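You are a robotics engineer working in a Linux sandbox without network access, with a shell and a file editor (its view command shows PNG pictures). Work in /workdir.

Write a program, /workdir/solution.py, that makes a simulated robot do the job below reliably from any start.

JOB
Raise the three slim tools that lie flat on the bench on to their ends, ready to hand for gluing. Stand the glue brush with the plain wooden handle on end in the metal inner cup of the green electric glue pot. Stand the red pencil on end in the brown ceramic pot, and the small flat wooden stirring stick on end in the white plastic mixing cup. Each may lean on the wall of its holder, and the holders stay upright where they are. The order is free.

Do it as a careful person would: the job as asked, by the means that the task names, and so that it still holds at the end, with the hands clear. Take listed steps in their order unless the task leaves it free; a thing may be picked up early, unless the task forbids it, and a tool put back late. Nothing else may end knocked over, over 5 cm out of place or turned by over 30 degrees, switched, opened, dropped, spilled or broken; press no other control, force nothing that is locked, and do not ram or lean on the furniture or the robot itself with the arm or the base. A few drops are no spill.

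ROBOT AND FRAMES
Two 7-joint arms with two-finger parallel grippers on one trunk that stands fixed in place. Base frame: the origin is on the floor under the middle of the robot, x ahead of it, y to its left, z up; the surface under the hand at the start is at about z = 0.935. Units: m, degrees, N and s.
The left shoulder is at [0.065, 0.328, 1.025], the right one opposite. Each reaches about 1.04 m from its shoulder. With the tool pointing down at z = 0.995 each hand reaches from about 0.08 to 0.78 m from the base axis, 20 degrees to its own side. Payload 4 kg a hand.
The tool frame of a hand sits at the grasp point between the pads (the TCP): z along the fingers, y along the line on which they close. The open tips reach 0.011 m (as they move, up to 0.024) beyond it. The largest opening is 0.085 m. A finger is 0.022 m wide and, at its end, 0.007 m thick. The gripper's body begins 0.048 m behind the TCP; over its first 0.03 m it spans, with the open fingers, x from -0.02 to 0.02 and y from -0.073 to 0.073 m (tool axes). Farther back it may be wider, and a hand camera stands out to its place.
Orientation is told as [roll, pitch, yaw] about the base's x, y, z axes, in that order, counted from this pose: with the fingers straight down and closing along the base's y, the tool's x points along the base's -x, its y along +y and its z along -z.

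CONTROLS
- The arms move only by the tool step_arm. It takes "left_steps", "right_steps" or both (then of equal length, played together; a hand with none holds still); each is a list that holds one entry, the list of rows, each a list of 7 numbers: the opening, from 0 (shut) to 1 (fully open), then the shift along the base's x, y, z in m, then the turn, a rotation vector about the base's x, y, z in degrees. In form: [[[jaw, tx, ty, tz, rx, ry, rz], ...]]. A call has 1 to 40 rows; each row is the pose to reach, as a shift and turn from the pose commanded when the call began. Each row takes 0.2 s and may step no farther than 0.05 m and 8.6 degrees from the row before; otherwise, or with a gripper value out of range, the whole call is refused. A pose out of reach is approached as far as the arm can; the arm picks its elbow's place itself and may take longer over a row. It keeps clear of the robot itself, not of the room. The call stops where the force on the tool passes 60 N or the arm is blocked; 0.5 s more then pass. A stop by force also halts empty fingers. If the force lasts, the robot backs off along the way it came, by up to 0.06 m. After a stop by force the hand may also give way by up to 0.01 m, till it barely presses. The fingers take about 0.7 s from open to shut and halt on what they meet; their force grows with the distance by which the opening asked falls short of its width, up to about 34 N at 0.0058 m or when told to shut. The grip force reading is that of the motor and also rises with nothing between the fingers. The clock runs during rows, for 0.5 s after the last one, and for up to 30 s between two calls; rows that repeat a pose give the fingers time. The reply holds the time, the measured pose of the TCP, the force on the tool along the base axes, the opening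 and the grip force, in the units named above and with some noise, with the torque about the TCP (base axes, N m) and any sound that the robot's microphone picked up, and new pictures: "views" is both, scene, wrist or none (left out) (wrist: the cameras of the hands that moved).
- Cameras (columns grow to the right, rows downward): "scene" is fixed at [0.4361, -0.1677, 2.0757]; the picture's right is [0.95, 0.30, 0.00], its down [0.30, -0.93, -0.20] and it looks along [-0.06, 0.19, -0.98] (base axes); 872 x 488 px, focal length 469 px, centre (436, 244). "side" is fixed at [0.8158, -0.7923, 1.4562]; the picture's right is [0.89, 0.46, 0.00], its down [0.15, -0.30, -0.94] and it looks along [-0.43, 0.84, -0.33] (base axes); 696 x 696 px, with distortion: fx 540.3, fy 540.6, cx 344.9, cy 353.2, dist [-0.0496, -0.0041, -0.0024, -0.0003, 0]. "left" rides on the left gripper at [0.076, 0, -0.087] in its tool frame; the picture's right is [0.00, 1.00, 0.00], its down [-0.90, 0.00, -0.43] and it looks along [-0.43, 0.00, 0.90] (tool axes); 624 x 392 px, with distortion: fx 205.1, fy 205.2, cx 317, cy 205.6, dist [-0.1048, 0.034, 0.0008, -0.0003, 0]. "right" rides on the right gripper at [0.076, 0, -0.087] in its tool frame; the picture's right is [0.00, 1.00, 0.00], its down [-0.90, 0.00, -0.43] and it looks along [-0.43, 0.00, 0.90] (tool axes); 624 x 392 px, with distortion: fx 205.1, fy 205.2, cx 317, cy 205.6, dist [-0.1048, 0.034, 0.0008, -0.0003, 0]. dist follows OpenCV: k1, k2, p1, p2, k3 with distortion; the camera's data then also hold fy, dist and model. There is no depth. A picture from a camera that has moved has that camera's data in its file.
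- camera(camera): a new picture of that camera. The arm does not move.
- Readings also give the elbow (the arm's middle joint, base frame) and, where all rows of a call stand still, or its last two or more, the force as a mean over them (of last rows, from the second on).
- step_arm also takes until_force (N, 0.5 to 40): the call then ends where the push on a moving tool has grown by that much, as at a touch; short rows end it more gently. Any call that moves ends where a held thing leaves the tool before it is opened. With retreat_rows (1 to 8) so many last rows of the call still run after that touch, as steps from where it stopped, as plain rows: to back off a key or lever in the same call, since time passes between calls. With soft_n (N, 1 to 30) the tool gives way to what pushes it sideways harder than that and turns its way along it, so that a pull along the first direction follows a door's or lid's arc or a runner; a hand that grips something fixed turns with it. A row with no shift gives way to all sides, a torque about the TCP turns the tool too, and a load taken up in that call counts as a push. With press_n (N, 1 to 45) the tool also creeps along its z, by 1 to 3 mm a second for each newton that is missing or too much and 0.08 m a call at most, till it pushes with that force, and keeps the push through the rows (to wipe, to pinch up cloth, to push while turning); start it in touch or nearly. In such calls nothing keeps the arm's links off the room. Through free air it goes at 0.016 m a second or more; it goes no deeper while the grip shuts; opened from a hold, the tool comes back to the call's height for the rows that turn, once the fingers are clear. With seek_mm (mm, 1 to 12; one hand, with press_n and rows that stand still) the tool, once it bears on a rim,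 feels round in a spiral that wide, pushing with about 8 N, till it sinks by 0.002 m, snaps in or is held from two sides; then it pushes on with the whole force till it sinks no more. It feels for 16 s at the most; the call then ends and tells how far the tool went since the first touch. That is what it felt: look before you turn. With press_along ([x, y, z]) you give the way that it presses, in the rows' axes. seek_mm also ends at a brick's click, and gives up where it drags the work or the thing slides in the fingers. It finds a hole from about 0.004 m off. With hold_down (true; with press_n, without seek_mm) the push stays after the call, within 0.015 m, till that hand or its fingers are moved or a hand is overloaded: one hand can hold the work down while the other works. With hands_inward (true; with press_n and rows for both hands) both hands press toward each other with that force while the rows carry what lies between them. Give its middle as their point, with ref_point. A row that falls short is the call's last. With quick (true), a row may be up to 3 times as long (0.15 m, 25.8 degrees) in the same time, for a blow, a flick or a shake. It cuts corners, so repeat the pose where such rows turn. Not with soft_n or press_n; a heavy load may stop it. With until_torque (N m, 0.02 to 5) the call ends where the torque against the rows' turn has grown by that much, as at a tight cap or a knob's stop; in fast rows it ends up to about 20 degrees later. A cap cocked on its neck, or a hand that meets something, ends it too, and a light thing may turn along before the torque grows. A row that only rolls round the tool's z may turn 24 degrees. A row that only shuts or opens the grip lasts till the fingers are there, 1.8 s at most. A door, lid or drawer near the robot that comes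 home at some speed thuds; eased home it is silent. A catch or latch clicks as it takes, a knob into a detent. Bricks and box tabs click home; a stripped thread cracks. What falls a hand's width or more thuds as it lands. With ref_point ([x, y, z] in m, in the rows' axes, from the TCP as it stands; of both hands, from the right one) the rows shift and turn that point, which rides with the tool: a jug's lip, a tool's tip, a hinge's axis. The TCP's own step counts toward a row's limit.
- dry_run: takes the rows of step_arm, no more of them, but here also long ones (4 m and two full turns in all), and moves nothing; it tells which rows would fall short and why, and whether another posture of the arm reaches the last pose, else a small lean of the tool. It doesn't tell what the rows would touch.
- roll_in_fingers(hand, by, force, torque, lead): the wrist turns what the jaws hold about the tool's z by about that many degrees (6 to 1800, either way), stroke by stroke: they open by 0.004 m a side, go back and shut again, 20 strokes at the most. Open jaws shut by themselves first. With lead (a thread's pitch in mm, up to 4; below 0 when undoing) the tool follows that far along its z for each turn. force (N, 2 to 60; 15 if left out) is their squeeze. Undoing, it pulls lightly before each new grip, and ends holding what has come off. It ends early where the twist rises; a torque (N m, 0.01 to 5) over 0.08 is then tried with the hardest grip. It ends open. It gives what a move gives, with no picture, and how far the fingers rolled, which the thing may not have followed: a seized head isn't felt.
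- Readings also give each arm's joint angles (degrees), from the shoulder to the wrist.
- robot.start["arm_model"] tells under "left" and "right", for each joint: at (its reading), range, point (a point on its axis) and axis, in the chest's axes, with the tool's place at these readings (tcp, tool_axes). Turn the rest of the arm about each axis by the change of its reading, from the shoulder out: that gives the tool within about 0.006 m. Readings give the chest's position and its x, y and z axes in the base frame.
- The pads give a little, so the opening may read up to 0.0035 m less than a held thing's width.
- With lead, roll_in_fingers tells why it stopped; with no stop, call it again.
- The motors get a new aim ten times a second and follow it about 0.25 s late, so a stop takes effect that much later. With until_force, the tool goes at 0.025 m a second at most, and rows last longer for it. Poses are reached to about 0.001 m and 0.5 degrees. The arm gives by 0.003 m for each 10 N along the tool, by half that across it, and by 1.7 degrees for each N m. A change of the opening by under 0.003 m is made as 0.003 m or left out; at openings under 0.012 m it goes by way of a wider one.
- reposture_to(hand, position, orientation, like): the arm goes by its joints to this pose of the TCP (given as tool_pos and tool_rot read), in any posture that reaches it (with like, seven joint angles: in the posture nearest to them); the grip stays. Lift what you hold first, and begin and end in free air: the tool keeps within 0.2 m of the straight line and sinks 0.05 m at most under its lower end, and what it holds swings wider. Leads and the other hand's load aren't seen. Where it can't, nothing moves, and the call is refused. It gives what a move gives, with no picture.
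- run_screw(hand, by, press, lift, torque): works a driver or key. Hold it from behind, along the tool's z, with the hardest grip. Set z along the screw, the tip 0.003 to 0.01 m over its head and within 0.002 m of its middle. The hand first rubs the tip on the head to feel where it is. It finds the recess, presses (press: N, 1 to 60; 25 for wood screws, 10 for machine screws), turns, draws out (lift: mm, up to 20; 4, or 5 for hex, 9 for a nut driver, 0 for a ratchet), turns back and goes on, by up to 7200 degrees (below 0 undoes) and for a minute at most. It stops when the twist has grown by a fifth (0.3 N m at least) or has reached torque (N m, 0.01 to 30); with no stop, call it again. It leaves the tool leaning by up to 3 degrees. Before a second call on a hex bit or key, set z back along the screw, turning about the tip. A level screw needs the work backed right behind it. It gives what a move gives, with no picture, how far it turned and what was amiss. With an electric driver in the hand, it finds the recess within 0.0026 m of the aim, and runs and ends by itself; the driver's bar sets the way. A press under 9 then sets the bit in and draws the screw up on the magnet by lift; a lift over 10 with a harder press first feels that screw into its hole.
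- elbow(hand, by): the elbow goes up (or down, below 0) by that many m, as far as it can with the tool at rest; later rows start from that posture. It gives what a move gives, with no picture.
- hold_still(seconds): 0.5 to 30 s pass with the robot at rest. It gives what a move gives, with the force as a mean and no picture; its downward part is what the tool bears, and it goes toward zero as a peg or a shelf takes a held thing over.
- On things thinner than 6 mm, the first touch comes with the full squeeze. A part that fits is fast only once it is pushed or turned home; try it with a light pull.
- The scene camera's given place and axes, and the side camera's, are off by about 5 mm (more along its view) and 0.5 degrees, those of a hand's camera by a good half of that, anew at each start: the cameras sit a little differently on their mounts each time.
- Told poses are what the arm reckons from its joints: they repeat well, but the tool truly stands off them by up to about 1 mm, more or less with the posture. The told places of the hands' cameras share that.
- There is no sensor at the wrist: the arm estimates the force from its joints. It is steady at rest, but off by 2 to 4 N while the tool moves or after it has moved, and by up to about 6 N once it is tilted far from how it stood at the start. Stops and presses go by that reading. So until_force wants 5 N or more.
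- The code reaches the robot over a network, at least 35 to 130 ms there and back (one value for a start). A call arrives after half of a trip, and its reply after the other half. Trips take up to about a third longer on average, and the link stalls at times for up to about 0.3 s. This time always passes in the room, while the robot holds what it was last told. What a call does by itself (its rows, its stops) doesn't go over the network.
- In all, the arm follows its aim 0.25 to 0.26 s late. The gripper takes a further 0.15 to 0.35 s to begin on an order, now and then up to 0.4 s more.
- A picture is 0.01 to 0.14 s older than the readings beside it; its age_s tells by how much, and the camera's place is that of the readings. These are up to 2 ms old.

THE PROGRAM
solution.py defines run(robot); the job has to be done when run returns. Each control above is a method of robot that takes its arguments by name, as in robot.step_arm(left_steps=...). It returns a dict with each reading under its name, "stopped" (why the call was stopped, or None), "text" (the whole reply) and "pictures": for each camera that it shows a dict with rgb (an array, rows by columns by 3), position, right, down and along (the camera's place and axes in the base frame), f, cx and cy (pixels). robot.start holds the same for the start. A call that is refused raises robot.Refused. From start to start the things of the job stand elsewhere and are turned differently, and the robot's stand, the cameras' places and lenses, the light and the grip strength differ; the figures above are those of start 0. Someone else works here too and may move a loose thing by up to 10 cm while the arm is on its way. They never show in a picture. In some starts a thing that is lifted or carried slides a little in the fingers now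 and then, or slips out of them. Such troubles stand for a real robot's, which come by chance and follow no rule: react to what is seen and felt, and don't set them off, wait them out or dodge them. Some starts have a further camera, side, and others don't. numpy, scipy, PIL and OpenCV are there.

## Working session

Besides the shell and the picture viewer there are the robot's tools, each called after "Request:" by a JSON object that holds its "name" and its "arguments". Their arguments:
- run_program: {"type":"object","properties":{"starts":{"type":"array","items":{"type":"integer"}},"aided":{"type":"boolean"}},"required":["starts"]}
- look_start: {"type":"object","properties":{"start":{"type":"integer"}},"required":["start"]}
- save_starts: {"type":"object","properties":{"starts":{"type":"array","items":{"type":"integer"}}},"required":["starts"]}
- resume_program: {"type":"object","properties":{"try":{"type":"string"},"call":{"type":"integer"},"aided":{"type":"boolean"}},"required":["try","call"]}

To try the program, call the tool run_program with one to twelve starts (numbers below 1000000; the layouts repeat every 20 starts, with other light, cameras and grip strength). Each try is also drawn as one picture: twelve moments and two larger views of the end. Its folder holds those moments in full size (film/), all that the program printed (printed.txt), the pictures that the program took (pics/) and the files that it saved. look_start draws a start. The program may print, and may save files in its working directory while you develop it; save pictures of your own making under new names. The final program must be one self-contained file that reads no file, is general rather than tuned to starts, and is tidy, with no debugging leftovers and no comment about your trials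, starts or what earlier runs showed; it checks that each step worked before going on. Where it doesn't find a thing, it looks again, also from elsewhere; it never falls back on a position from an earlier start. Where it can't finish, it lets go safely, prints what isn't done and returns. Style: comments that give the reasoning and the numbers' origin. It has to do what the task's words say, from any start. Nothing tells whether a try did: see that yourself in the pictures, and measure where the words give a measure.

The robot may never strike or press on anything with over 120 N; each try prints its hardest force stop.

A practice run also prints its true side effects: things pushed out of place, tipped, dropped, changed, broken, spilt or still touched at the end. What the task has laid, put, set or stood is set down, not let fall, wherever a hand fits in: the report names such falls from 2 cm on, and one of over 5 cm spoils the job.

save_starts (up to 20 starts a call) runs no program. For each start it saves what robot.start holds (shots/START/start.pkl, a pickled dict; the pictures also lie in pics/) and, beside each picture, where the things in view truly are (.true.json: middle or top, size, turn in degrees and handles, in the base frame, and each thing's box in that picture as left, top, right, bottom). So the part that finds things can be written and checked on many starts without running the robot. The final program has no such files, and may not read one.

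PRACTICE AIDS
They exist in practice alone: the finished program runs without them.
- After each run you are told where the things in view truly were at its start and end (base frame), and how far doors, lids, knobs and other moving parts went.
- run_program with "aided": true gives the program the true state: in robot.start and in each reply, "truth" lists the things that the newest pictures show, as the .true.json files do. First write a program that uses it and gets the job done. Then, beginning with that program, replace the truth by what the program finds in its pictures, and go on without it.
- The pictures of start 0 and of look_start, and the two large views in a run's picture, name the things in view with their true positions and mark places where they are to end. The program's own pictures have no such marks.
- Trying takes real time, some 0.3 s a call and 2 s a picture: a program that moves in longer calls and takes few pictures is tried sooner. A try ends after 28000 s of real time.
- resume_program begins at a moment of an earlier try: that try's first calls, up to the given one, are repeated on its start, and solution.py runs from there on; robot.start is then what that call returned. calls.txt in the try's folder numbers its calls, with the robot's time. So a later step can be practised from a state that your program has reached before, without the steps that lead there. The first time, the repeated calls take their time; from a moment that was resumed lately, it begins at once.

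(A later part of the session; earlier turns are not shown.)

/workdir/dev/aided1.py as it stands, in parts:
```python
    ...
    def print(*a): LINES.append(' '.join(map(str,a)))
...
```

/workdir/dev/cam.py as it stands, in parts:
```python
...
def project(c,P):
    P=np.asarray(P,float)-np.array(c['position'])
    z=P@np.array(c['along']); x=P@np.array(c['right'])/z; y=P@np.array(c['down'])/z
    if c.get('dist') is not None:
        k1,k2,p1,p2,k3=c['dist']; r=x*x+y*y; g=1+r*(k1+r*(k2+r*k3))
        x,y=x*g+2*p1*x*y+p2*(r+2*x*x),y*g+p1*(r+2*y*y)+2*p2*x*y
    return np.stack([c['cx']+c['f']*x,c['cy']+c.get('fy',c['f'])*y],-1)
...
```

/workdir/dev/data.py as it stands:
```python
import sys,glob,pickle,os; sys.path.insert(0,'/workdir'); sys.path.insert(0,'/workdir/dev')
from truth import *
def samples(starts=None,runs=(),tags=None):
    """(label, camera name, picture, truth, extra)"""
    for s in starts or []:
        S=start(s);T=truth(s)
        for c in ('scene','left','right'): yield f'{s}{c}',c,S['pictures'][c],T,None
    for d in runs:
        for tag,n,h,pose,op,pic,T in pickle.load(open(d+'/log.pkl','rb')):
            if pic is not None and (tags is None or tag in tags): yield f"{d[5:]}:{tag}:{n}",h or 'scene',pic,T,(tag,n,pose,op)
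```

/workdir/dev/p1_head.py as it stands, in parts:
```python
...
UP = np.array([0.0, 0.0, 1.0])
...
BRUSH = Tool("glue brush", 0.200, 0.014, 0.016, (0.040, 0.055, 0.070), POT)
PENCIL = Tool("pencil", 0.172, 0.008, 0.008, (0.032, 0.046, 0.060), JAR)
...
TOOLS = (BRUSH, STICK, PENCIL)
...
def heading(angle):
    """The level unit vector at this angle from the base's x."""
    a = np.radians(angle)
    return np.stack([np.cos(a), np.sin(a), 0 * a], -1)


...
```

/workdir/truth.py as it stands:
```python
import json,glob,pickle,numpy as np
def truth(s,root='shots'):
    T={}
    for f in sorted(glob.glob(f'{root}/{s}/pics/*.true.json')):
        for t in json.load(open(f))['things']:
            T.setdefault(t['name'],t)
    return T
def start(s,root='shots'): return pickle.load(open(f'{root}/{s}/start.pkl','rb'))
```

View /workdir/pics/a.png

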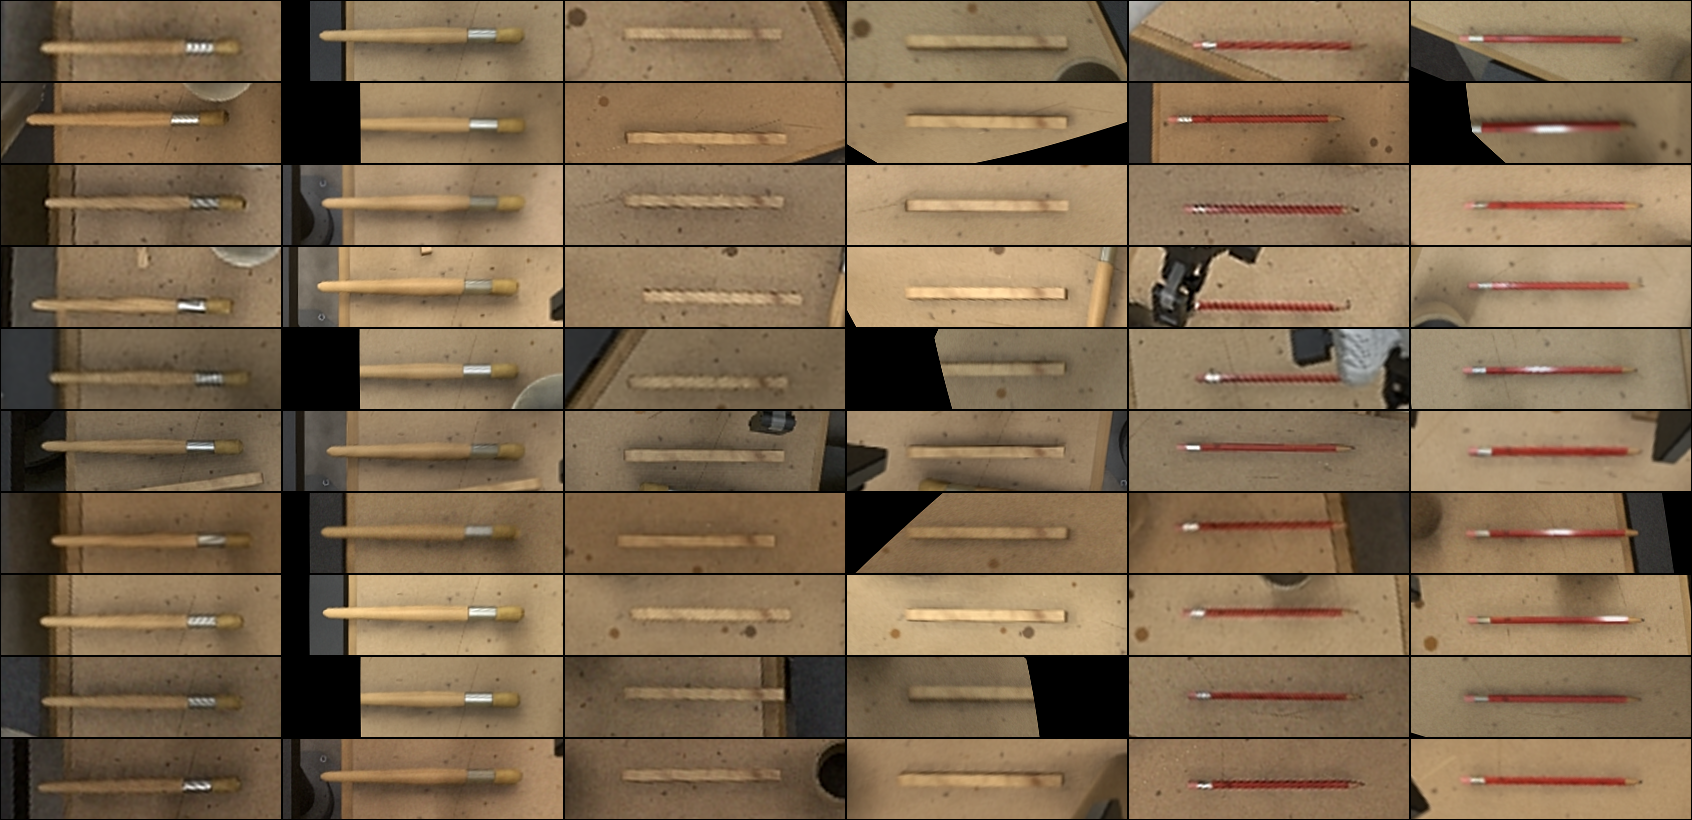

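```bash
cd /workdir; python3 - <<'E'
import sys; sys.path.insert(0,'dev')
from data import *; from cam import *
exec(open('dev/p1_head.py').read())
np.set_printoptions(precision=2,suppress=True,linewidth=220)
def feats(rgb):
    l=np.log(rgb.astype(np.float32)+8); return np.stack([l.mean(-1),l[...,0]-l[...,1],l[...,1]-l[...,2]],-1)
for t in TOOLS:
    cross=[];prof=[]
    for lab,c,pic,T,ex in samples(range(20),sorted(glob.glob('runs/006*')),('hover',)):
        if c=='scene' or (ex and ex[1]!=t.name) or (not ex and (c=='left')!=(T[t.name]['centre'][1]>0)): continue
        a=heading(0. if t is BRUSH else T[t.name]['yaw']); n=np.cross(UP,a)
        u,v=np.meshgrid(np.arange(-.12,.1201,.002),np.arange(-.03,.0301,.001))
        px=project(pic,np.array(T[t.name]['centre'])+[0,0,.002]+u[...,None]*a+v[...,None]*n).astype(np.float32)
        if px.min()<0 or px[...,0].max()>623: continue
        F=feats(cv2.remap(pic['rgb'],px[...,0],px[...,1],cv2.INTER_LINEAR))
        m=F[:,40:80].mean(1); k=m[:,1] if t is PENCIL else m[:,0]
        w=int(t.width*500); i=max(range(22,39),key=lambda i:k[i-w+2:i+w-1].mean()-(k[i-w-3]+k[i+w+3])/2)
        cross.append(m[i-20:i+21:2]-(m[i-20]+m[i+20])/2); prof.append(F[i-w+2:i+w-1].mean(0)-(F[i-w-4:i-w-1].mean(0)+F[i+w+2:i+w+5].mean(0))/2)
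    print(t.name,len(cross)); print((100*np.median(cross,0).T).round().astype(int)); print('u mm',np.arange(-120,121,4))
    for q in (10,50,90): print(q); print((100*np.percentile(prof,q,0)[::2].T).round().astype(int))
E
```

```text
glue brush 15
[[ 10   8   6   5   3   2   2   9  18  21  23  17   5 -10 -28 -35 -32 -28 -23 -16 -10]
 [  0   0   0   0   0   0   1   3   3   3   3   3   5   6   6   3   1   0   0   0   0]
 [  0   0   0  -1  -1  -1   2   7   9   9   9  10  12  14  13   5   0  -1  -1   0   0]]
u mm [-120 -116 -112 -108 -104 -100  -96  -92  -88  -84  -80  -76  -72  -68  -64  -60  -56  -52  -48  -44  -40  -36  -32  -28  -24  -20  -16  -12   -8   -4    0    4    8   12   16   20   24   28   32   36   40   44   48
   52   56   60   64   68   72   76   80   84   88   92   96  100  104  108  112  116  120]
10
[[-37  -3  -2   0  -2   0  20  34  36  35  26  26  26  18  22  26  26  27  28  28  28  30  29  29  29  30  31  31  31  31  31  32  31  31  30  31  31  30  30  30  28  20  20  23  22  20  18  19   8  13  17  17  11  -3
  -11  -9 -13  -2  -2  -2  -1]
 [ -1  -3  -4  -1   0   0   6   8   6   2  -2  -2  -2  -1   0   1   1   1   1   1   2   1   1   1   0   0   1   0   0   0  -1   0  -1   0   0  -1   0   1   0   1   0  -7 -12 -12 -12 -12 -12 -12 -12  -9  -1  -1   0   0
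    2   0  -1   0  -1   0   0]
 [ -1  -6  -4  -1  -1   1  11  18   8   6   0   1   2   5   7   7   8   7   7   7   5   5   5   4   4   3   3   3   2   2   1   0   1   1   2   1   2   2   3   4   2  -6 -13 -15 -14 -13 -14 -13 -12  -8  14  15  15  17
   11   1   0  -1  -1  -1   0]]
50
[[  0   1   1   0   2  23  49  71  66  61  49  38  37  32  26  30  31  31  31  32  33  34  33  33  34  34  34  34  35  34  33  34  35  34  34  33  35  34  34  32  32  29  27  26  26  26  25  23  22  22  20  22  20  11
   -4  -2   0   1   0  -1   0]
 [  0   0   0   0   0   9  13  12  14  10   6   1   1   1   2   2   3   3   3   3   3   3   3   3   2   3   2   2   1   2   2   1   1   1   2   2   3   2   2   3   3   1 -10 -11 -11 -11 -11 -11  -6  -1   1   0   1   2
    3   2   0   0   0   0   0]
 [  1  -1  -1   0   1  15  22  24  26  26  19   6   8   9   8  12  12  11  11  10  10   9  10   9   8   9   8   7   7   6   7   6   7   5   7   7   6   7   7   8   7   3  -6 -10 -10 -10 -11 -10  -1  14  18  18  20  22
   23  11   1   0   0   0   0]]
90
[[  1  15  39   6  24  48  75 129 166 161  79  74  72  37  36  37  34  34  35  35  36  38  37  36  36  38  37  39  38  37  39  38  42  44  37  43  39  36  36  35  35  35  31  35  30  30  28  28  27  27  27  25  24  22
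   11   5   4   3   3   3   1]
 [  4   1   1   1   6  12  16  17  17  18  18  18  13   3   3   4   4   4   4   4   4   4   4   3   4   3   3   4   4   3   3   3   2   3   3   3   3   4   4   4   4   3   2 -10  -9  -9  -9  -8  -1   1   2   2   2   3
    4   4   4   1   1   1   1]
 [  4   1   1   0  12  22  29  32  34  34  35  34  25  13  13  13  15  15  14  13  13  13  11  12  12  11  11  11   9  10   9   9   9   8   9   8   9   9   9  10  11   9   7  -6  -6  -5  -5  -5  12  24  25  25  25  26
   26  26  17   1   1   1   1]]
stirring stick 16
[[  0   0   0  -2  -6 -10 -15  -6  14  19  19  19  13  -6 -15 -12  -9  -6  -3  -2   0]
 [  0   0   0   0   0   0   1   1   1   1   1   1   1   2   1   1   0   0   0   0   0]
 [  0   0   0  -1  -1  -1   1   4   3   2   2   2   2   4   1   0  -1   0   0   0   0]]
u mm [-120 -116 -112 -108 -104 -100  -96  -92  -88  -84  -80  -76  -72  -68  -64  -60  -56  -52  -48  -44  -40  -36  -32  -28  -24  -20  -16  -12   -8   -4    0    4    8   12   16   20   24   28   32   36   40   44   48
   52   56   60   64   68   72   76   80   84   88   92   96  100  104  108  112  116  120]
10
[[ -9  -5  -3 -14 -15  -5  -3  -3  -3  -8  -8  10  23  25  24  27  31  28  26  25  22  20  20  23  26  25  26  29  30  29  29  26  27  30  30  30  27  20  20  23  24  16   6  -1  -4   2  15  19  21  19 -19  -4  -4  -1
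   -2  -1  -3  -2  -1  -2 -12]
 [ -1  -1  -1  -1   0   0  -1  -1  -1  -1   0  -1  -3  -3  -3  -4  -3  -3  -4  -3  -3  -2  -2  -3  -4  -3  -4  -4  -4  -4  -4  -4  -4  -4  -3  -3  -3  -2  -3  -3  -2  -2   0   2   2  -1  -2  -2  -2  -3  -1  -1  -1  -1
   -1  -1  -1  -1   0  -2  -2]
 [ -1  -1  -1  -1  -1  -1  -2  -2  -3  -2   0   1  -1  -2  -1  -3  -3  -2  -2  -1  -2  -1  -2  -3  -2  -2  -3  -3  -3  -3  -4  -3  -4  -4  -3  -2  -3  -1  -3  -4  -4  -2  -2   0  -1  -2  -3  -4  -4  -4  -1  -1  -1  -1
   -1   0  -1  -1  -1  -2  -2]]
50
[[ 1 -1  0 -1 -1 -1  0  0 -1 -2  0 20 28 30 28 32 33 33 32 30 29 29 29 33 32 35 37 38 37 36 37 35 34 38 38 33 32 27 29 31 30 25 20  7  7 17 24 23 25 23  3 -2  0  0  0  0  0  0  1  1  0]
 [ 0  0  0  0  0  0  0  0  0  0  2  1 -1  0  0 -1 -2 -1 -1 -1  0  0  0 -1 -1 -1 -1 -2 -1 -1 -1 -1 -1 -1 -1 -1  0  0  0 -1  0  1  2  4  6  2  1  0 -1  0  0  0  0  0  0  0  0  0  0  0  0]
 [ 0  0  0  0  0  0  0  0  0  1  4  3  1  1  1  0  0  0  0  0  1  1  1  0  0  0 -1  0  0  0  0  0  0  0  0  1  1  2  1  2  2  2  3  3  3  2  1  0  0  0  1  0  0  0  0  0  0  0  0 -1 -1]]
90
[[12  4  2  1  1  1  2  3  1  4 11 27 37 37 37 43 44 42 44 44 41 40 39 44 42 42 44 47 47 45 46 44 46 49 46 45 46 39 44 45 40 36 32 21 22 32 37 37 35 31 20  3  1  1  2  2  4  3  4  9  4]
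 [ 2  1  3  4  3  3  1  0  1  2  5  2  1  1  2  1  0  0  0  1  2  2  2  2  1  1  1  0  0  1  0  1  0  0  0  1  1  2  2  1  1  2  5  8  9  7  3  2  1  1  4  1  0  1  0  0  0  1  1  1  1]
 [ 6  1  3  8  6  5  1  1  2  3  8  6  4  4  4  4  5  6  5  5  5  6  5  5  4  4  4  4  3  4  3  3  3  2  3  3  4  5  5  4  4  5  8  8  8  7  6  4  3  3  8  1  1  1  1  1  1  1  1  1  1]]
pencil 25
[[  0   0  -1  -2  -4  -7  -9 -11 -31 -47 -45 -61 -29 -15 -11  -7  -5  -3  -2   0   0]
 [  0   0   0   0   0   0   0   4  27  61  70  61  18   2   0   0   0   0   0   0   0]
 [  0   0   0   0   0  -1  -1  -2  -3  -8 -12  -2  -2  -2  -1  -1  -1   0   0   0   0]]
u mm [-120 -116 -112 -108 -104 -100  -96  -92  -88  -84  -80  -76  -72  -68  -64  -60  -56  -52  -48  -44  -40  -36  -32  -28  -24  -20  -16  -12   -8   -4    0    4    8   12   16   20   24   28   32   36   40   44   48
   52   56   60   64   68   72   76   80   84   88   92   96  100  104  108  112  116  120]
10
[[-12  -6  -4  -2  -2  -2  -3  -4  -8  -1   2   0  -2   2 -32 -48 -53 -52 -62 -69 -58 -54 -52 -54 -55 -59 -58 -55 -53 -56 -55 -57 -55 -51 -52 -54 -54 -54 -54 -53 -53 -56 -57 -56 -50 -53 -49 -50 -42 -26 -13 -24 -23 -14
   -2  -2  -2  -2  -2  -3  -2]
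 [ -1  -1  -2  -1  -1  -1  -1  -1   0   6   8 -10 -12 -14 -11  -1   6   8  15  21  18  20  26  34  33  33  33  34  26  23  30  40  46  51  52  53  54  55  53  50  48  46  46  44  44  44  43  41  15   8   6   3  -1  -1
   -1  -1  -1  -1  -1  -1  -1]
 [ -2  -1  -1  -1  -1  -1  -1  -2  -8 -15 -17 -19 -21 -21 -20 -19 -21 -21 -20 -20 -18 -19 -20 -17 -16 -16 -16 -16 -15 -14 -12 -12 -11 -11 -10 -10 -10 -10 -12 -10 -10 -12 -11 -11 -12 -13 -14 -15 -10   1   8   4  -1  -1
   -1  -1  -1  -2  -1  -2  -2]]
50
[[ -1   0  -1   0   0   0   0  -2   0   6  11  16  22  26  14 -34 -42 -43 -51 -49 -44 -41 -41 -40 -39 -38 -41 -42 -41 -39 -44 -44 -44 -42 -42 -43 -45 -42 -42 -40 -45 -42 -42 -42 -39 -38 -38 -35 -30  -9  -7 -10 -12  -2
    0   1   0   0   0   0   0]
 [  0   0   0   0   0   0   0   0   3  18  20   6 -10 -11  -6  48  63  64  63  63  63  64  63  66  66  66  66  65  64  64  66  66  67  66  67  67  69  69  66  67  67  67  67  67  65  64  62  58  47  13   8   6   3   0
    0   0   0   0   0   0   0]
 [  0   0   1   0   0   0   0   0  -1 -11 -14 -15 -16 -14 -14  -9  -7  -8  -8  -6  -7  -7  -9  -7  -7  -7  -8  -6  -7  -7  -5  -6  -7  -7  -7  -6  -7  -7  -7  -7  -6  -7  -6  -7  -6  -7  -8  -7  -1  10  11   8   3   0
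    0   0   0   0   0   0   0]]
90
[[  1   4   2   3   3   2   6   4   4  15  18  32  43  42  44  40  38  26  15   3  11  13   4  -7 -10 -11  -9  -5  -1   2  -8 -20 -26 -29 -29 -31 -34 -32 -29 -26 -23 -25 -27 -24 -25 -22 -18 -11  -2   1   1  -2   1   1
    7   3   2   3   3   5   1]
 [  1   1   1   1   1   2   1   4  14  22  23  19  -3  -2  47  70  77  72  71  69  72  71  71  74  73  72  72  73  75  74  77  78  77  73  72  74  75  75  74  75  76  76  74  73  71  69  67  65  58  34   9   8   5   2
    0   1   1   1   1   1   1]
 [  2   1   2   2   1   2   1   2   1  -3 -10 -11  -6  -6  -4  -1   0   2   1   6   3   5   3   1   4   4   3   4   4   4   3   1   2   1   2   1   3   2   1   0   1   1   1   1   1   1   0   1  10  14  14  12   8   2
    1   1   2   1   2   1   1]]
```

```bash
cd /workdir; ls; ls dev runs; cat dev/p1_head.py dev/p3_plan.py
```

```text
dev
pics
runs
shots
solution.py
start0
truth.py
dev:
aided1.py
base0.py
cam.py
data.py
ed.py
fitctl.py
kin0.py
mont.py
p1_head.py
p3_plan.py
p4_move.py
sum1.py
t_plan.py
t_plan2.py

runs:
002_start0
003_start0
004_start0
005_start0
006_start1
006_start2
006_start3
006_start4
006_start5
006_start6
006_start7
006_start8
"""Stand the glue brush, the pencil and the stirring stick on end in their holders.

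For each tool: find it and its holder, plan a pinch near its upper end, look again from close by,
grip, swing it upright, look at tool and holder once more, lower it to the holder's floor, let go
and see that it stands. All lengths are in m, all angles in degrees, places in the base frame.
"""
import itertools
from collections import namedtuple

import cv2
import numpy as np
from scipy import ndimage, optimize
from scipy.spatial.transform import Rotation

# ---------------------------------------------------------------------------------------------
# The things. Sizes are those of the things themselves; every place is found in the pictures.
# ---------------------------------------------------------------------------------------------
BENCH = 0.935                   # height of the bench top, from the task
UP = np.array([0.0, 0.0, 1.0])

# radius and rim: of the mouth. base: radius at the foot. floor: height of the inside floor.
# lean: how a tool is let go, so that with its foot in the middle it is about 0.01 from the rim.
Holder = namedtuple("Holder", "name radius base rim floor lean offset")
POT = Holder("glue pot", 0.053, 0.053, BENCH + 0.150, BENCH + 0.0535, 12.0, 0.020)
JAR = Holder("brown pot", 0.029, 0.029, BENCH + 0.085, BENCH + 0.005, 10.0, 0.005)
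CUP = Holder("mixing cup", 0.038, 0.028, BENCH + 0.085, BENCH + 0.005, 13.0, 0.012)

# holds: distances from the middle, toward the upper end, at which the tool may be pinched.
Tool = namedtuple("Tool", "name length width thick holds holder")
BRUSH = Tool("glue brush", 0.200, 0.014, 0.016, (0.040, 0.055, 0.070), POT)
PENCIL = Tool("pencil", 0.172, 0.008, 0.008, (0.032, 0.046, 0.060), JAR)
STICK = Tool("stirring stick", 0.160, 0.012, 0.006, (0.034, 0.047, 0.060), CUP)
TOOLS = (BRUSH, STICK, PENCIL)

# A tool in space: its lower end (the brush's bristles) and the unit vector from there to its top.
Rod = namedtuple("Rod", "foot axis")


def unit(v):
    return v / np.linalg.norm(v, axis=-1, keepdims=True)


def heading(angle):
    """The level unit vector at this angle from the base's x."""
    a = np.radians(angle)
    return np.stack([np.cos(a), np.sin(a), 0 * a], -1)


def wrap(angle):
    return (angle + 180.0) % 360.0 - 180.0


def along_rod(rod, length, count):
    """Evenly spaced points from foot to top; rods may be stacked along leading axes."""
    steps = np.linspace(0, length, count)[:, None]
    return rod.foot[..., None, :] + steps * rod.axis[..., None, :]


# ---------------------------------------------------------------------------------------------
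# Planning. A pose is [x, y, z, yaw, pitch, bank]. Pitch swings the hand about the line on which
# the fingers close, which is what stands a pinched tool up; bank then leans it to the side.
# ---------------------------------------------------------------------------------------------
DOWN = np.diag([-1.0, 1.0, -1.0])   # the tool's axes at roll = pitch = yaw = 0
FULL = 0.085                        # largest opening
PICK_OPENING = 0.032                # 0.009 to spare on each side of the widest tool
RELEASE_OPENING = 0.040
TIP_REACH = 0.024                   # of the nearly shut fingertips beyond the TCP
TIP_HALF = 0.011                    # half a finger's width
HOVER = 0.10                        # above the pinch: fingertips and tool clear the small holders
TRAVEL = BENCH + 0.235              # TCP height at which the fingertips clear a standing pencil
OVER_RIM = 0.03                     # of the tool's foot, before it is lowered
SIDES = {"left": 1.0, "right": -1.0}
REJECT = 1000.0                     # a plan that costs this much is not carried out


def rotation(rpy):
    return Rotation.from_euler("xyz", rpy, degrees=True).as_matrix() @ DOWN


def axes_of(pose):
    """The tool's axes as columns, for poses stacked in any shape."""
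    ahead, pitch, bank = heading(pose[..., 3]), np.radians(pose[..., 4:5]), np.radians(pose[..., 5:])
    up = np.cos(bank) * UP - np.sin(bank) * np.cross(UP, ahead)
    x = -np.cos(pitch) * ahead + np.sin(pitch) * up
    z = -np.sin(pitch) * ahead - np.cos(pitch) * up
    return np.stack([x, np.cross(z, x), z], -1)


def pose_of(position, axes):
    yaw, bank, pitch = Rotation.from_matrix(axes @ DOWN).as_euler("ZXY", degrees=True)
    return np.array([*position, yaw, pitch, bank])


def to_world(pose, points):
    """Points in the tool frame, (..., n, 3), placed by poses (..., 6)."""
    return pose[..., None, :3] + points @ np.swapaxes(axes_of(pose), -1, -2)


def raised(pose, by):
    out = np.array(pose, float)
    out[..., 2] += by
    return out


def at_least(pose, height):
    return raised(pose, np.maximum(0.0, height - pose[..., 2]))


def backed(pose, by):
    """The pose drawn back along the fingers."""
    out = np.array(pose, float)
    out[..., :3] -= by * axes_of(pose)[..., 2]
    return out


def between(corners, counts):
    """Straight legs through corner poses, with so many steps each: (..., sum(counts), 6)."""
    legs = [a[..., None, :] + np.arange(1, n + 1)[:, None] / n * (b - a)[..., None, :]
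            for a, b, n in zip(corners, corners[1:], counts)]
    return np.concatenate(legs, -2)


def parking(hand):
    """Beside the work, high enough to swing the hand round, and out of the scene camera's way."""
    return np.array([0.29, 0.46 * SIDES[hand], BENCH + 0.255])


class Arm:
    """The arm's kinematics, to tell beforehand how near a path takes each joint to its end."""

    def __init__(self, start, hand):
        model, chest = start["arm_model"][hand], np.array(start["chest axes"])
        origin = np.array(start["chest position"])
        self.at = np.array(model["at"])
        self.low, self.high = np.array(model["range"]).T
        self.points = origin + np.array(model["point"] + [model["tcp"]]) @ chest
        self.axes = unit(np.array(model["axis"]) @ chest)
        self.tool = (np.array(model["tool_axes"]) @ chest).T
        self.cross = [np.cross(np.eye(3), axis) for axis in self.axes]
        self.postures = self.parked_postures(hand)

    def forward(self, q):
        """For joint angles (n, 7): points on the 7 axes and the TCP, the axes, the tool's axes."""
        angle = np.radians(q - self.at)[..., None, None]
        turn = np.broadcast_to(np.eye(3), (len(q), 3, 3))
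        points, axes = [np.broadcast_to(self.points[0], (len(q), 3))], []
        for j, k in enumerate(self.cross):
            axes.append(turn @ self.axes[j])
            turn = turn @ (np.eye(3) + np.sin(angle[:, j]) * k + (1 - np.cos(angle[:, j])) * (k @ k))
            points.append(points[-1] + turn @ (self.points[j + 1] - self.points[j]))
        return np.stack(points, 1), np.stack(axes, 1), turn @ self.tool

    def step(self, q, pose):
        """The smallest joint move toward the pose: the arm's own way of following rows."""
        points, axes, tool = self.forward(q)
        twist = 0.5 * np.cross(tool, axes_of(pose), axis=1).sum(2)
        error = np.concatenate([pose[:, :3] - points[:, 7], twist], 1)
        jacobian = np.concatenate([np.cross(axes, points[:, 7:] - points[:, :7]), axes], 2)
        gram = np.swapaxes(jacobian, 1, 2) @ jacobian + 1e-4 * np.eye(6)
        return np.degrees(jacobian @ np.linalg.solve(gram, error[..., None]))[..., 0], points

    def follow(self, q, paths):
        """Joint angles at the end of paths (n, steps, 6), and what each path costs the joints."""
        spare, jerk, miss, low = np.full((4, len(q)), [[180.0], [0.0], [0.0], [9.0]])
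        for pose in np.swapaxes(paths, 0, 1):
            before = q
            for _ in range(2):
                move, points = self.step(q, pose)
                q = q + np.clip(move, -40, 40)
            spare = np.minimum(spare, np.minimum(q - self.low, self.high - q).min(1))
            jerk = np.maximum(jerk, np.abs(q - before).max(1))
            miss = np.maximum(miss, np.linalg.norm(points[:, 7] - pose[:, :3], axis=1))
            low = np.minimum(low, points[:, 3, 2])
        # 15 degrees to spare cover the few by which the arm departs from this model. Big joint
        # moves for a small step mean a singular posture. The elbow is to stay over everything.
        cost = (np.maximum(0, 15 - spare) ** 2 / 15 + 0.3 * np.maximum(0, jerk - 22)
                + 100 * np.maximum(0, BENCH + 0.30 - low))
        return q, cost + REJECT * ((spare < 2) | (miss > 0.02))

    def parked_postures(self, hand):
        """Postures at the parking place with the elbow up and out: the wrist bent either way,
        each with the hand rolled to four angles across the last joint's range."""
        q = np.array([[-110.0, 18.0, -115.0, 86.0, 17.0, 98.0, 60.0]])
        pose = np.array([[*parking(hand), 90 * SIDES[hand], 0.0, 0.0]])
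        for _ in range(20):
            q = q + 0.5 * self.step(q, pose)[0]
        flipped = q + [0, 0, 0, 0, -180, -2 * q[0, 5], 0]
        return np.array([[*p[0, :6], roll] for p in (q, flipped) for roll in (-135, -45, 45, 135)])

    def pose(self, q):
        points, _, tool = self.forward(q[None])
        return pose_of(points[0, 7], tool[0])


def hand_spheres(opening):
    """Spheres [x, y, z, radius] in the tool frame that cover the hand, as seen from the side."""
    half = opening / 2
    spheres = [[0, 0, -0.095, 0.042], [0, 0, -0.14, 0.046], [0, 0, -0.19, 0.046],   # palm, wrist
               [0, 0, -0.24, 0.048], [0, 0, -0.30, 0.060],
               [-0.038, 0, -0.10, 0.032], [0.078, 0, -0.098, 0.027]]                # boxes on it
    for s in (1, -1):
        spheres += [[0.006, s * (half + 0.003), 0.017, 0.007],                      # fingertip
                    [-0.006, s * (half + 0.003), 0.017, 0.007],
                    [0, s * (half + 0.005), 0.0, 0.012],
                    [0, s * (half + 0.018), -0.022, 0.016],                         # linkage
                    [0, s * (half / 2 + 0.037), -0.043, 0.017],
                    [0, s * 0.054, -0.066, 0.017], [0, s * 0.018, -0.048, 0.022],
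                    [0.075, s * 0.028, -0.147, 0.026]]                              # white plate
    return np.array(spheres)


class Room:
    """What hand and tool must keep off: upright cylinders, balls and the back of the bench."""

    def __init__(self, pot):
        self.pot = pot
        x, y = pot
        # [x, y, radius, top]. Around the glue pot, as measured in the pictures: its housing, the
        # thermometer on its far rim, the glue jar, the bottles. Then the robot's mast and shoulders.
        self.posts = [[x, y, 0.080, BENCH + 0.130], [x + 0.05, y, 0.012, BENCH + 0.195],
                      [x - 0.01, y + 0.20, 0.040, BENCH + 0.10],
                      [x + 0.11, y + 0.31, 0.11, BENCH + 0.30],
                      [-0.07, 0.0, 0.06, 2.0], [0.06, 0.33, 0.06, 1.09], [0.06, -0.33, 0.06, 1.09]]
        self.rims = []      # [x, y, radius, top] of holders that a tool may enter
        self.balls = []     # [x, y, z, radius]

    def gaps(self, points):
        """The distance from each point to the nearest obstacle (the bench top is not one)."""
        x, y, z = np.moveaxis(points.astype(np.float32), -1, 0)

        def corner(side, above):
            outside = np.hypot(np.maximum(side, 0), np.maximum(above, 0))
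            return outside + np.minimum(np.maximum(side, above), 0)

        # The piano keys and trays begin 0.235 before the pot's axis and are 0.055 high; the shelf
        # begins 0.04 before it, 0.44 above the bench.
        gap = np.minimum(corner(self.pot[0] - 0.235 - x, z - BENCH - 0.055),
                         corner(self.pot[0] - 0.04 - x, BENCH + 0.44 - z))
        for px, py, radius, top in self.posts + self.rims:
            gap = np.minimum(gap, corner(np.hypot(x - px, y - py) - radius, z - top))
        for px, py, pz, radius in self.balls:
            gap = np.minimum(gap, np.sqrt((x - px) ** 2 + (y - py) ** 2 + (z - pz) ** 2) - radius)
        return gap

    def hand_gap(self, poses, opening):
        """The hand's least clearance along paths (n, steps, 6); only fingers may near the bench."""
        spheres = hand_spheres(opening)
        points = to_world(poses, spheres[:, :3])
        over_bench = np.where(spheres[:, 2] < -0.03, points[..., 2] - BENCH, 1.0)
        return (np.minimum(self.gaps(points), over_bench) - spheres[:, 3]).min((-1, -2))

    def tool_gap(self, poses, held, tool):
        """The least clearance of the held tool (rods in the tool frame, one for each path)."""
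        points = to_world(poses, along_rod(held, tool.length, 8)[:, None])
        return (np.minimum(self.gaps(points), points[..., 2] - BENCH) - tool.width / 2).min((-1, -2))


def crowding(gap, wanted):
    """The cost of a clearance: none at the wanted one, 20 at a touch, and rising fast beyond."""
    return 20 * np.maximum(0, 1 - gap / wanted) ** 2 + 4000 * np.maximum(0, -gap)


# flip: the end that lies as the rod's top goes down. side: 1 if the hand's camera is on the side
# of the end that goes down, else -1. tilt: of the fingers toward that end. hold: as in Tool.holds.
Pinch = namedtuple("Pinch", "flip side tilt hold")


def pinch_pose(tool, rod, pinch, bench=BENCH):
    """The pose that pinches the lying rod, and the rod as it then sits in the tool frame."""
    middle = rod.foot + rod.axis * tool.length / 2
    axis = -rod.axis if pinch.flip else rod.axis
    tilt = np.radians(pinch.tilt)
    position = middle + axis * (pinch.hold + TIP_REACH * np.sin(tilt))
    # The lowest corner of the pads goes right down to the bench: the stick is only 0.006 thick.
    position[2] = bench + 0.0005 + TIP_REACH * np.cos(tilt) + TIP_HALF * np.sin(tilt)
    yaw = np.degrees(np.arctan2(pinch.side * axis[1], pinch.side * axis[0]))
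    pose = np.array([*position, yaw, pinch.side * pinch.tilt, 0.0])
    axes = axes_of(pose)
    return pose, Rod((middle - axis * tool.length / 2 - position) @ axes, axis @ axes)


def standing_pose(holder, centre, held, yaw, aside):
    """The poses at which held rods stand in the holder. They lean away from the hand, so that it
    can draw back freely, or by the angle aside to its left or right."""
    slant = np.degrees(np.arctan2(-held.axis[..., 0], -held.axis[..., 2]))
    ahead, left, _ = np.moveaxis(heading(aside), -1, 0) * holder.lean * np.sign(slant)
    pose = np.stack(np.broadcast_arrays(0.0, 0.0, 0.0, yaw, ahead - slant, -left), -1)
    foot = to_world(pose, held.foot[..., None, :])[..., 0, :]
    lean = unit(to_world(pose, held.axis[..., None, :])[..., 0, :] * [1, 1, 0])
    pose[..., :3] = np.array([*centre, holder.floor + 0.002]) + holder.offset * lean - foot
    return pose


def plan_carry(arm, room, tool, centre, q, begin, held, humps=(0.0, 0.06)):
    """For n arms that hold the tool at the poses begin: the cheapest way into the holder for each.
    Returns its cost and its corners (n, 3, 6): a via pose, over the rim, and standing."""
    holder = tool.holder
    asides = (-60.0, 60.0) if holder is POT else (0.0,)
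    which, turn, aside, hump = [g.ravel() for g in np.meshgrid(
        np.arange(len(q)), np.arange(-240.0, 241.0, 20.0), asides, humps, indexing="ij")]
    held = Rod(held.foot[which], held.axis[which])
    stand = standing_pose(holder, centre, held, begin[which, 3] + turn, aside)
    over = raised(stand, holder.rim - holder.floor + OVER_RIM)
    via = raised((begin[which] + over) / 2, hump)
    way = between([begin[which], via, over], [10, 10])
    last = between([over, stand, backed(stand, 0.07)], [3, 2])
    cost = arm.follow(q[which], np.concatenate([way, last], 1))[1] + np.abs(turn) / 90 + 20 * hump
    ok = cost < REJECT
    cost[ok] += (crowding(room.hand_gap(way[ok, 1::2], tool.width), 0.04)
                 + crowding(room.hand_gap(last[ok], RELEASE_OPENING), 0.025)
                 + crowding(room.tool_gap(way[ok], Rod(held.foot[ok], held.axis[ok]), tool), 0.022))
    if holder is POT:
        # The brush is to lean on the rim well away from the thermometer at the pot's far side.
        lean = unit(to_world(stand, held.axis[:, None])[:, 0, :2] - stand[:, :2])
        cost += 30 * np.maximum(0, lean[:, 0] - np.cos(np.radians(65)))
    best = cost.reshape(len(q), -1).argmin(1) + np.arange(len(q)) * (len(cost) // len(q))
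    return cost[best], np.stack([via, over, stand], 1)[best]


Plan = namedtuple("Plan", "cost hand pinch posture pose")


def plan_pick(arm, hand, room, tool, rod, centre, q_now):
    """The ways in which this arm can fetch the tool and stand it up, cheapest first. It may set
    out as it stands (posture None), or after changing to one of its parked postures."""
    flips = (False,) if tool is BRUSH else (False, True)    # the bristles go into the glue
    # With the camera on the side that the hand leans to, 20 degrees bring it near the bench.
    leans = [(1, 0), (1, 15), (1, 30)]; PREF = [0, 15, 30][int(abs(rod.foot[0] + rod.foot[1]) * 1000) % 3]
    pinches = [Pinch(flip, *lean, hold) for flip in flips for lean in leans for hold in tool.holds]
    poses, helds = zip(*[pinch_pose(tool, rod, pinch) for pinch in pinches])
    poses, held = np.array(poses), Rod(*map(np.array, zip(*helds)))
    cost = crowding(room.hand_gap(between([raised(poses, HOVER), poses], [6]), PICK_OPENING), 0.02)
    # With the camera on the side of the foot, it sees both foot and holder while lowering.
    # A pinch near the middle has the least of the tool's weight to bear as a twist.
    cost += [4 * (p.tilt != PREF) + 60 * (p.hold - tool.holds[0]) for p in pinches]

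    postures = np.vstack([q_now, arm.postures])
    starts = np.array([arm.pose(q) for q in postures])
    i, j, k = np.indices((len(pinches), len(postures), 2)).reshape(3, -1)
    goal = poses[i].copy()
    turn = wrap(goal[:, 3] - starts[j, 3])
    goal[:, 3] = starts[j, 3] + turn - k * 360 * np.sign(turn)      # the short or the long way round
    keep = np.abs(goal[:, 3] - starts[j, 3]) < np.where(j == 0, 270, 120)
    i, j, goal = i[keep], j[keep], goal[keep]
    way = between(approach(starts[j], goal) + [goal, raised(goal, HOVER)], [2, 16, 3, 3, 3])
    q, strain = arm.follow(postures[j], way)
    cost = cost[i] + strain + 3 * (j > 0) + np.abs(goal[:, 3] - starts[j, 3]) / 180

    best = np.argsort(cost)[:120]
    best = best[cost[best] < REJECT]
    if not len(best):
        return []
    i, j, goal = i[best], j[best], goal[best]
    cost = cost[best] + plan_carry(arm, room, tool, centre, q[best], raised(goal, HOVER),
                                   Rod(held.foot[i], held.axis[i]), humps=(0.02,))[0]
    return [Plan(cost[n], hand, pinches[i[n]], postures[j[n]] if j[n] else None, goal[n])
            for n in np.argsort(cost) if cost[n] < REJECT]


def approach(start, goal):
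    """The corners of the way from start to hovering over goal: up, across and down."""
    return [start, at_least(start, TRAVEL), at_least(goal, TRAVEL), raised(goal, HOVER)]
```

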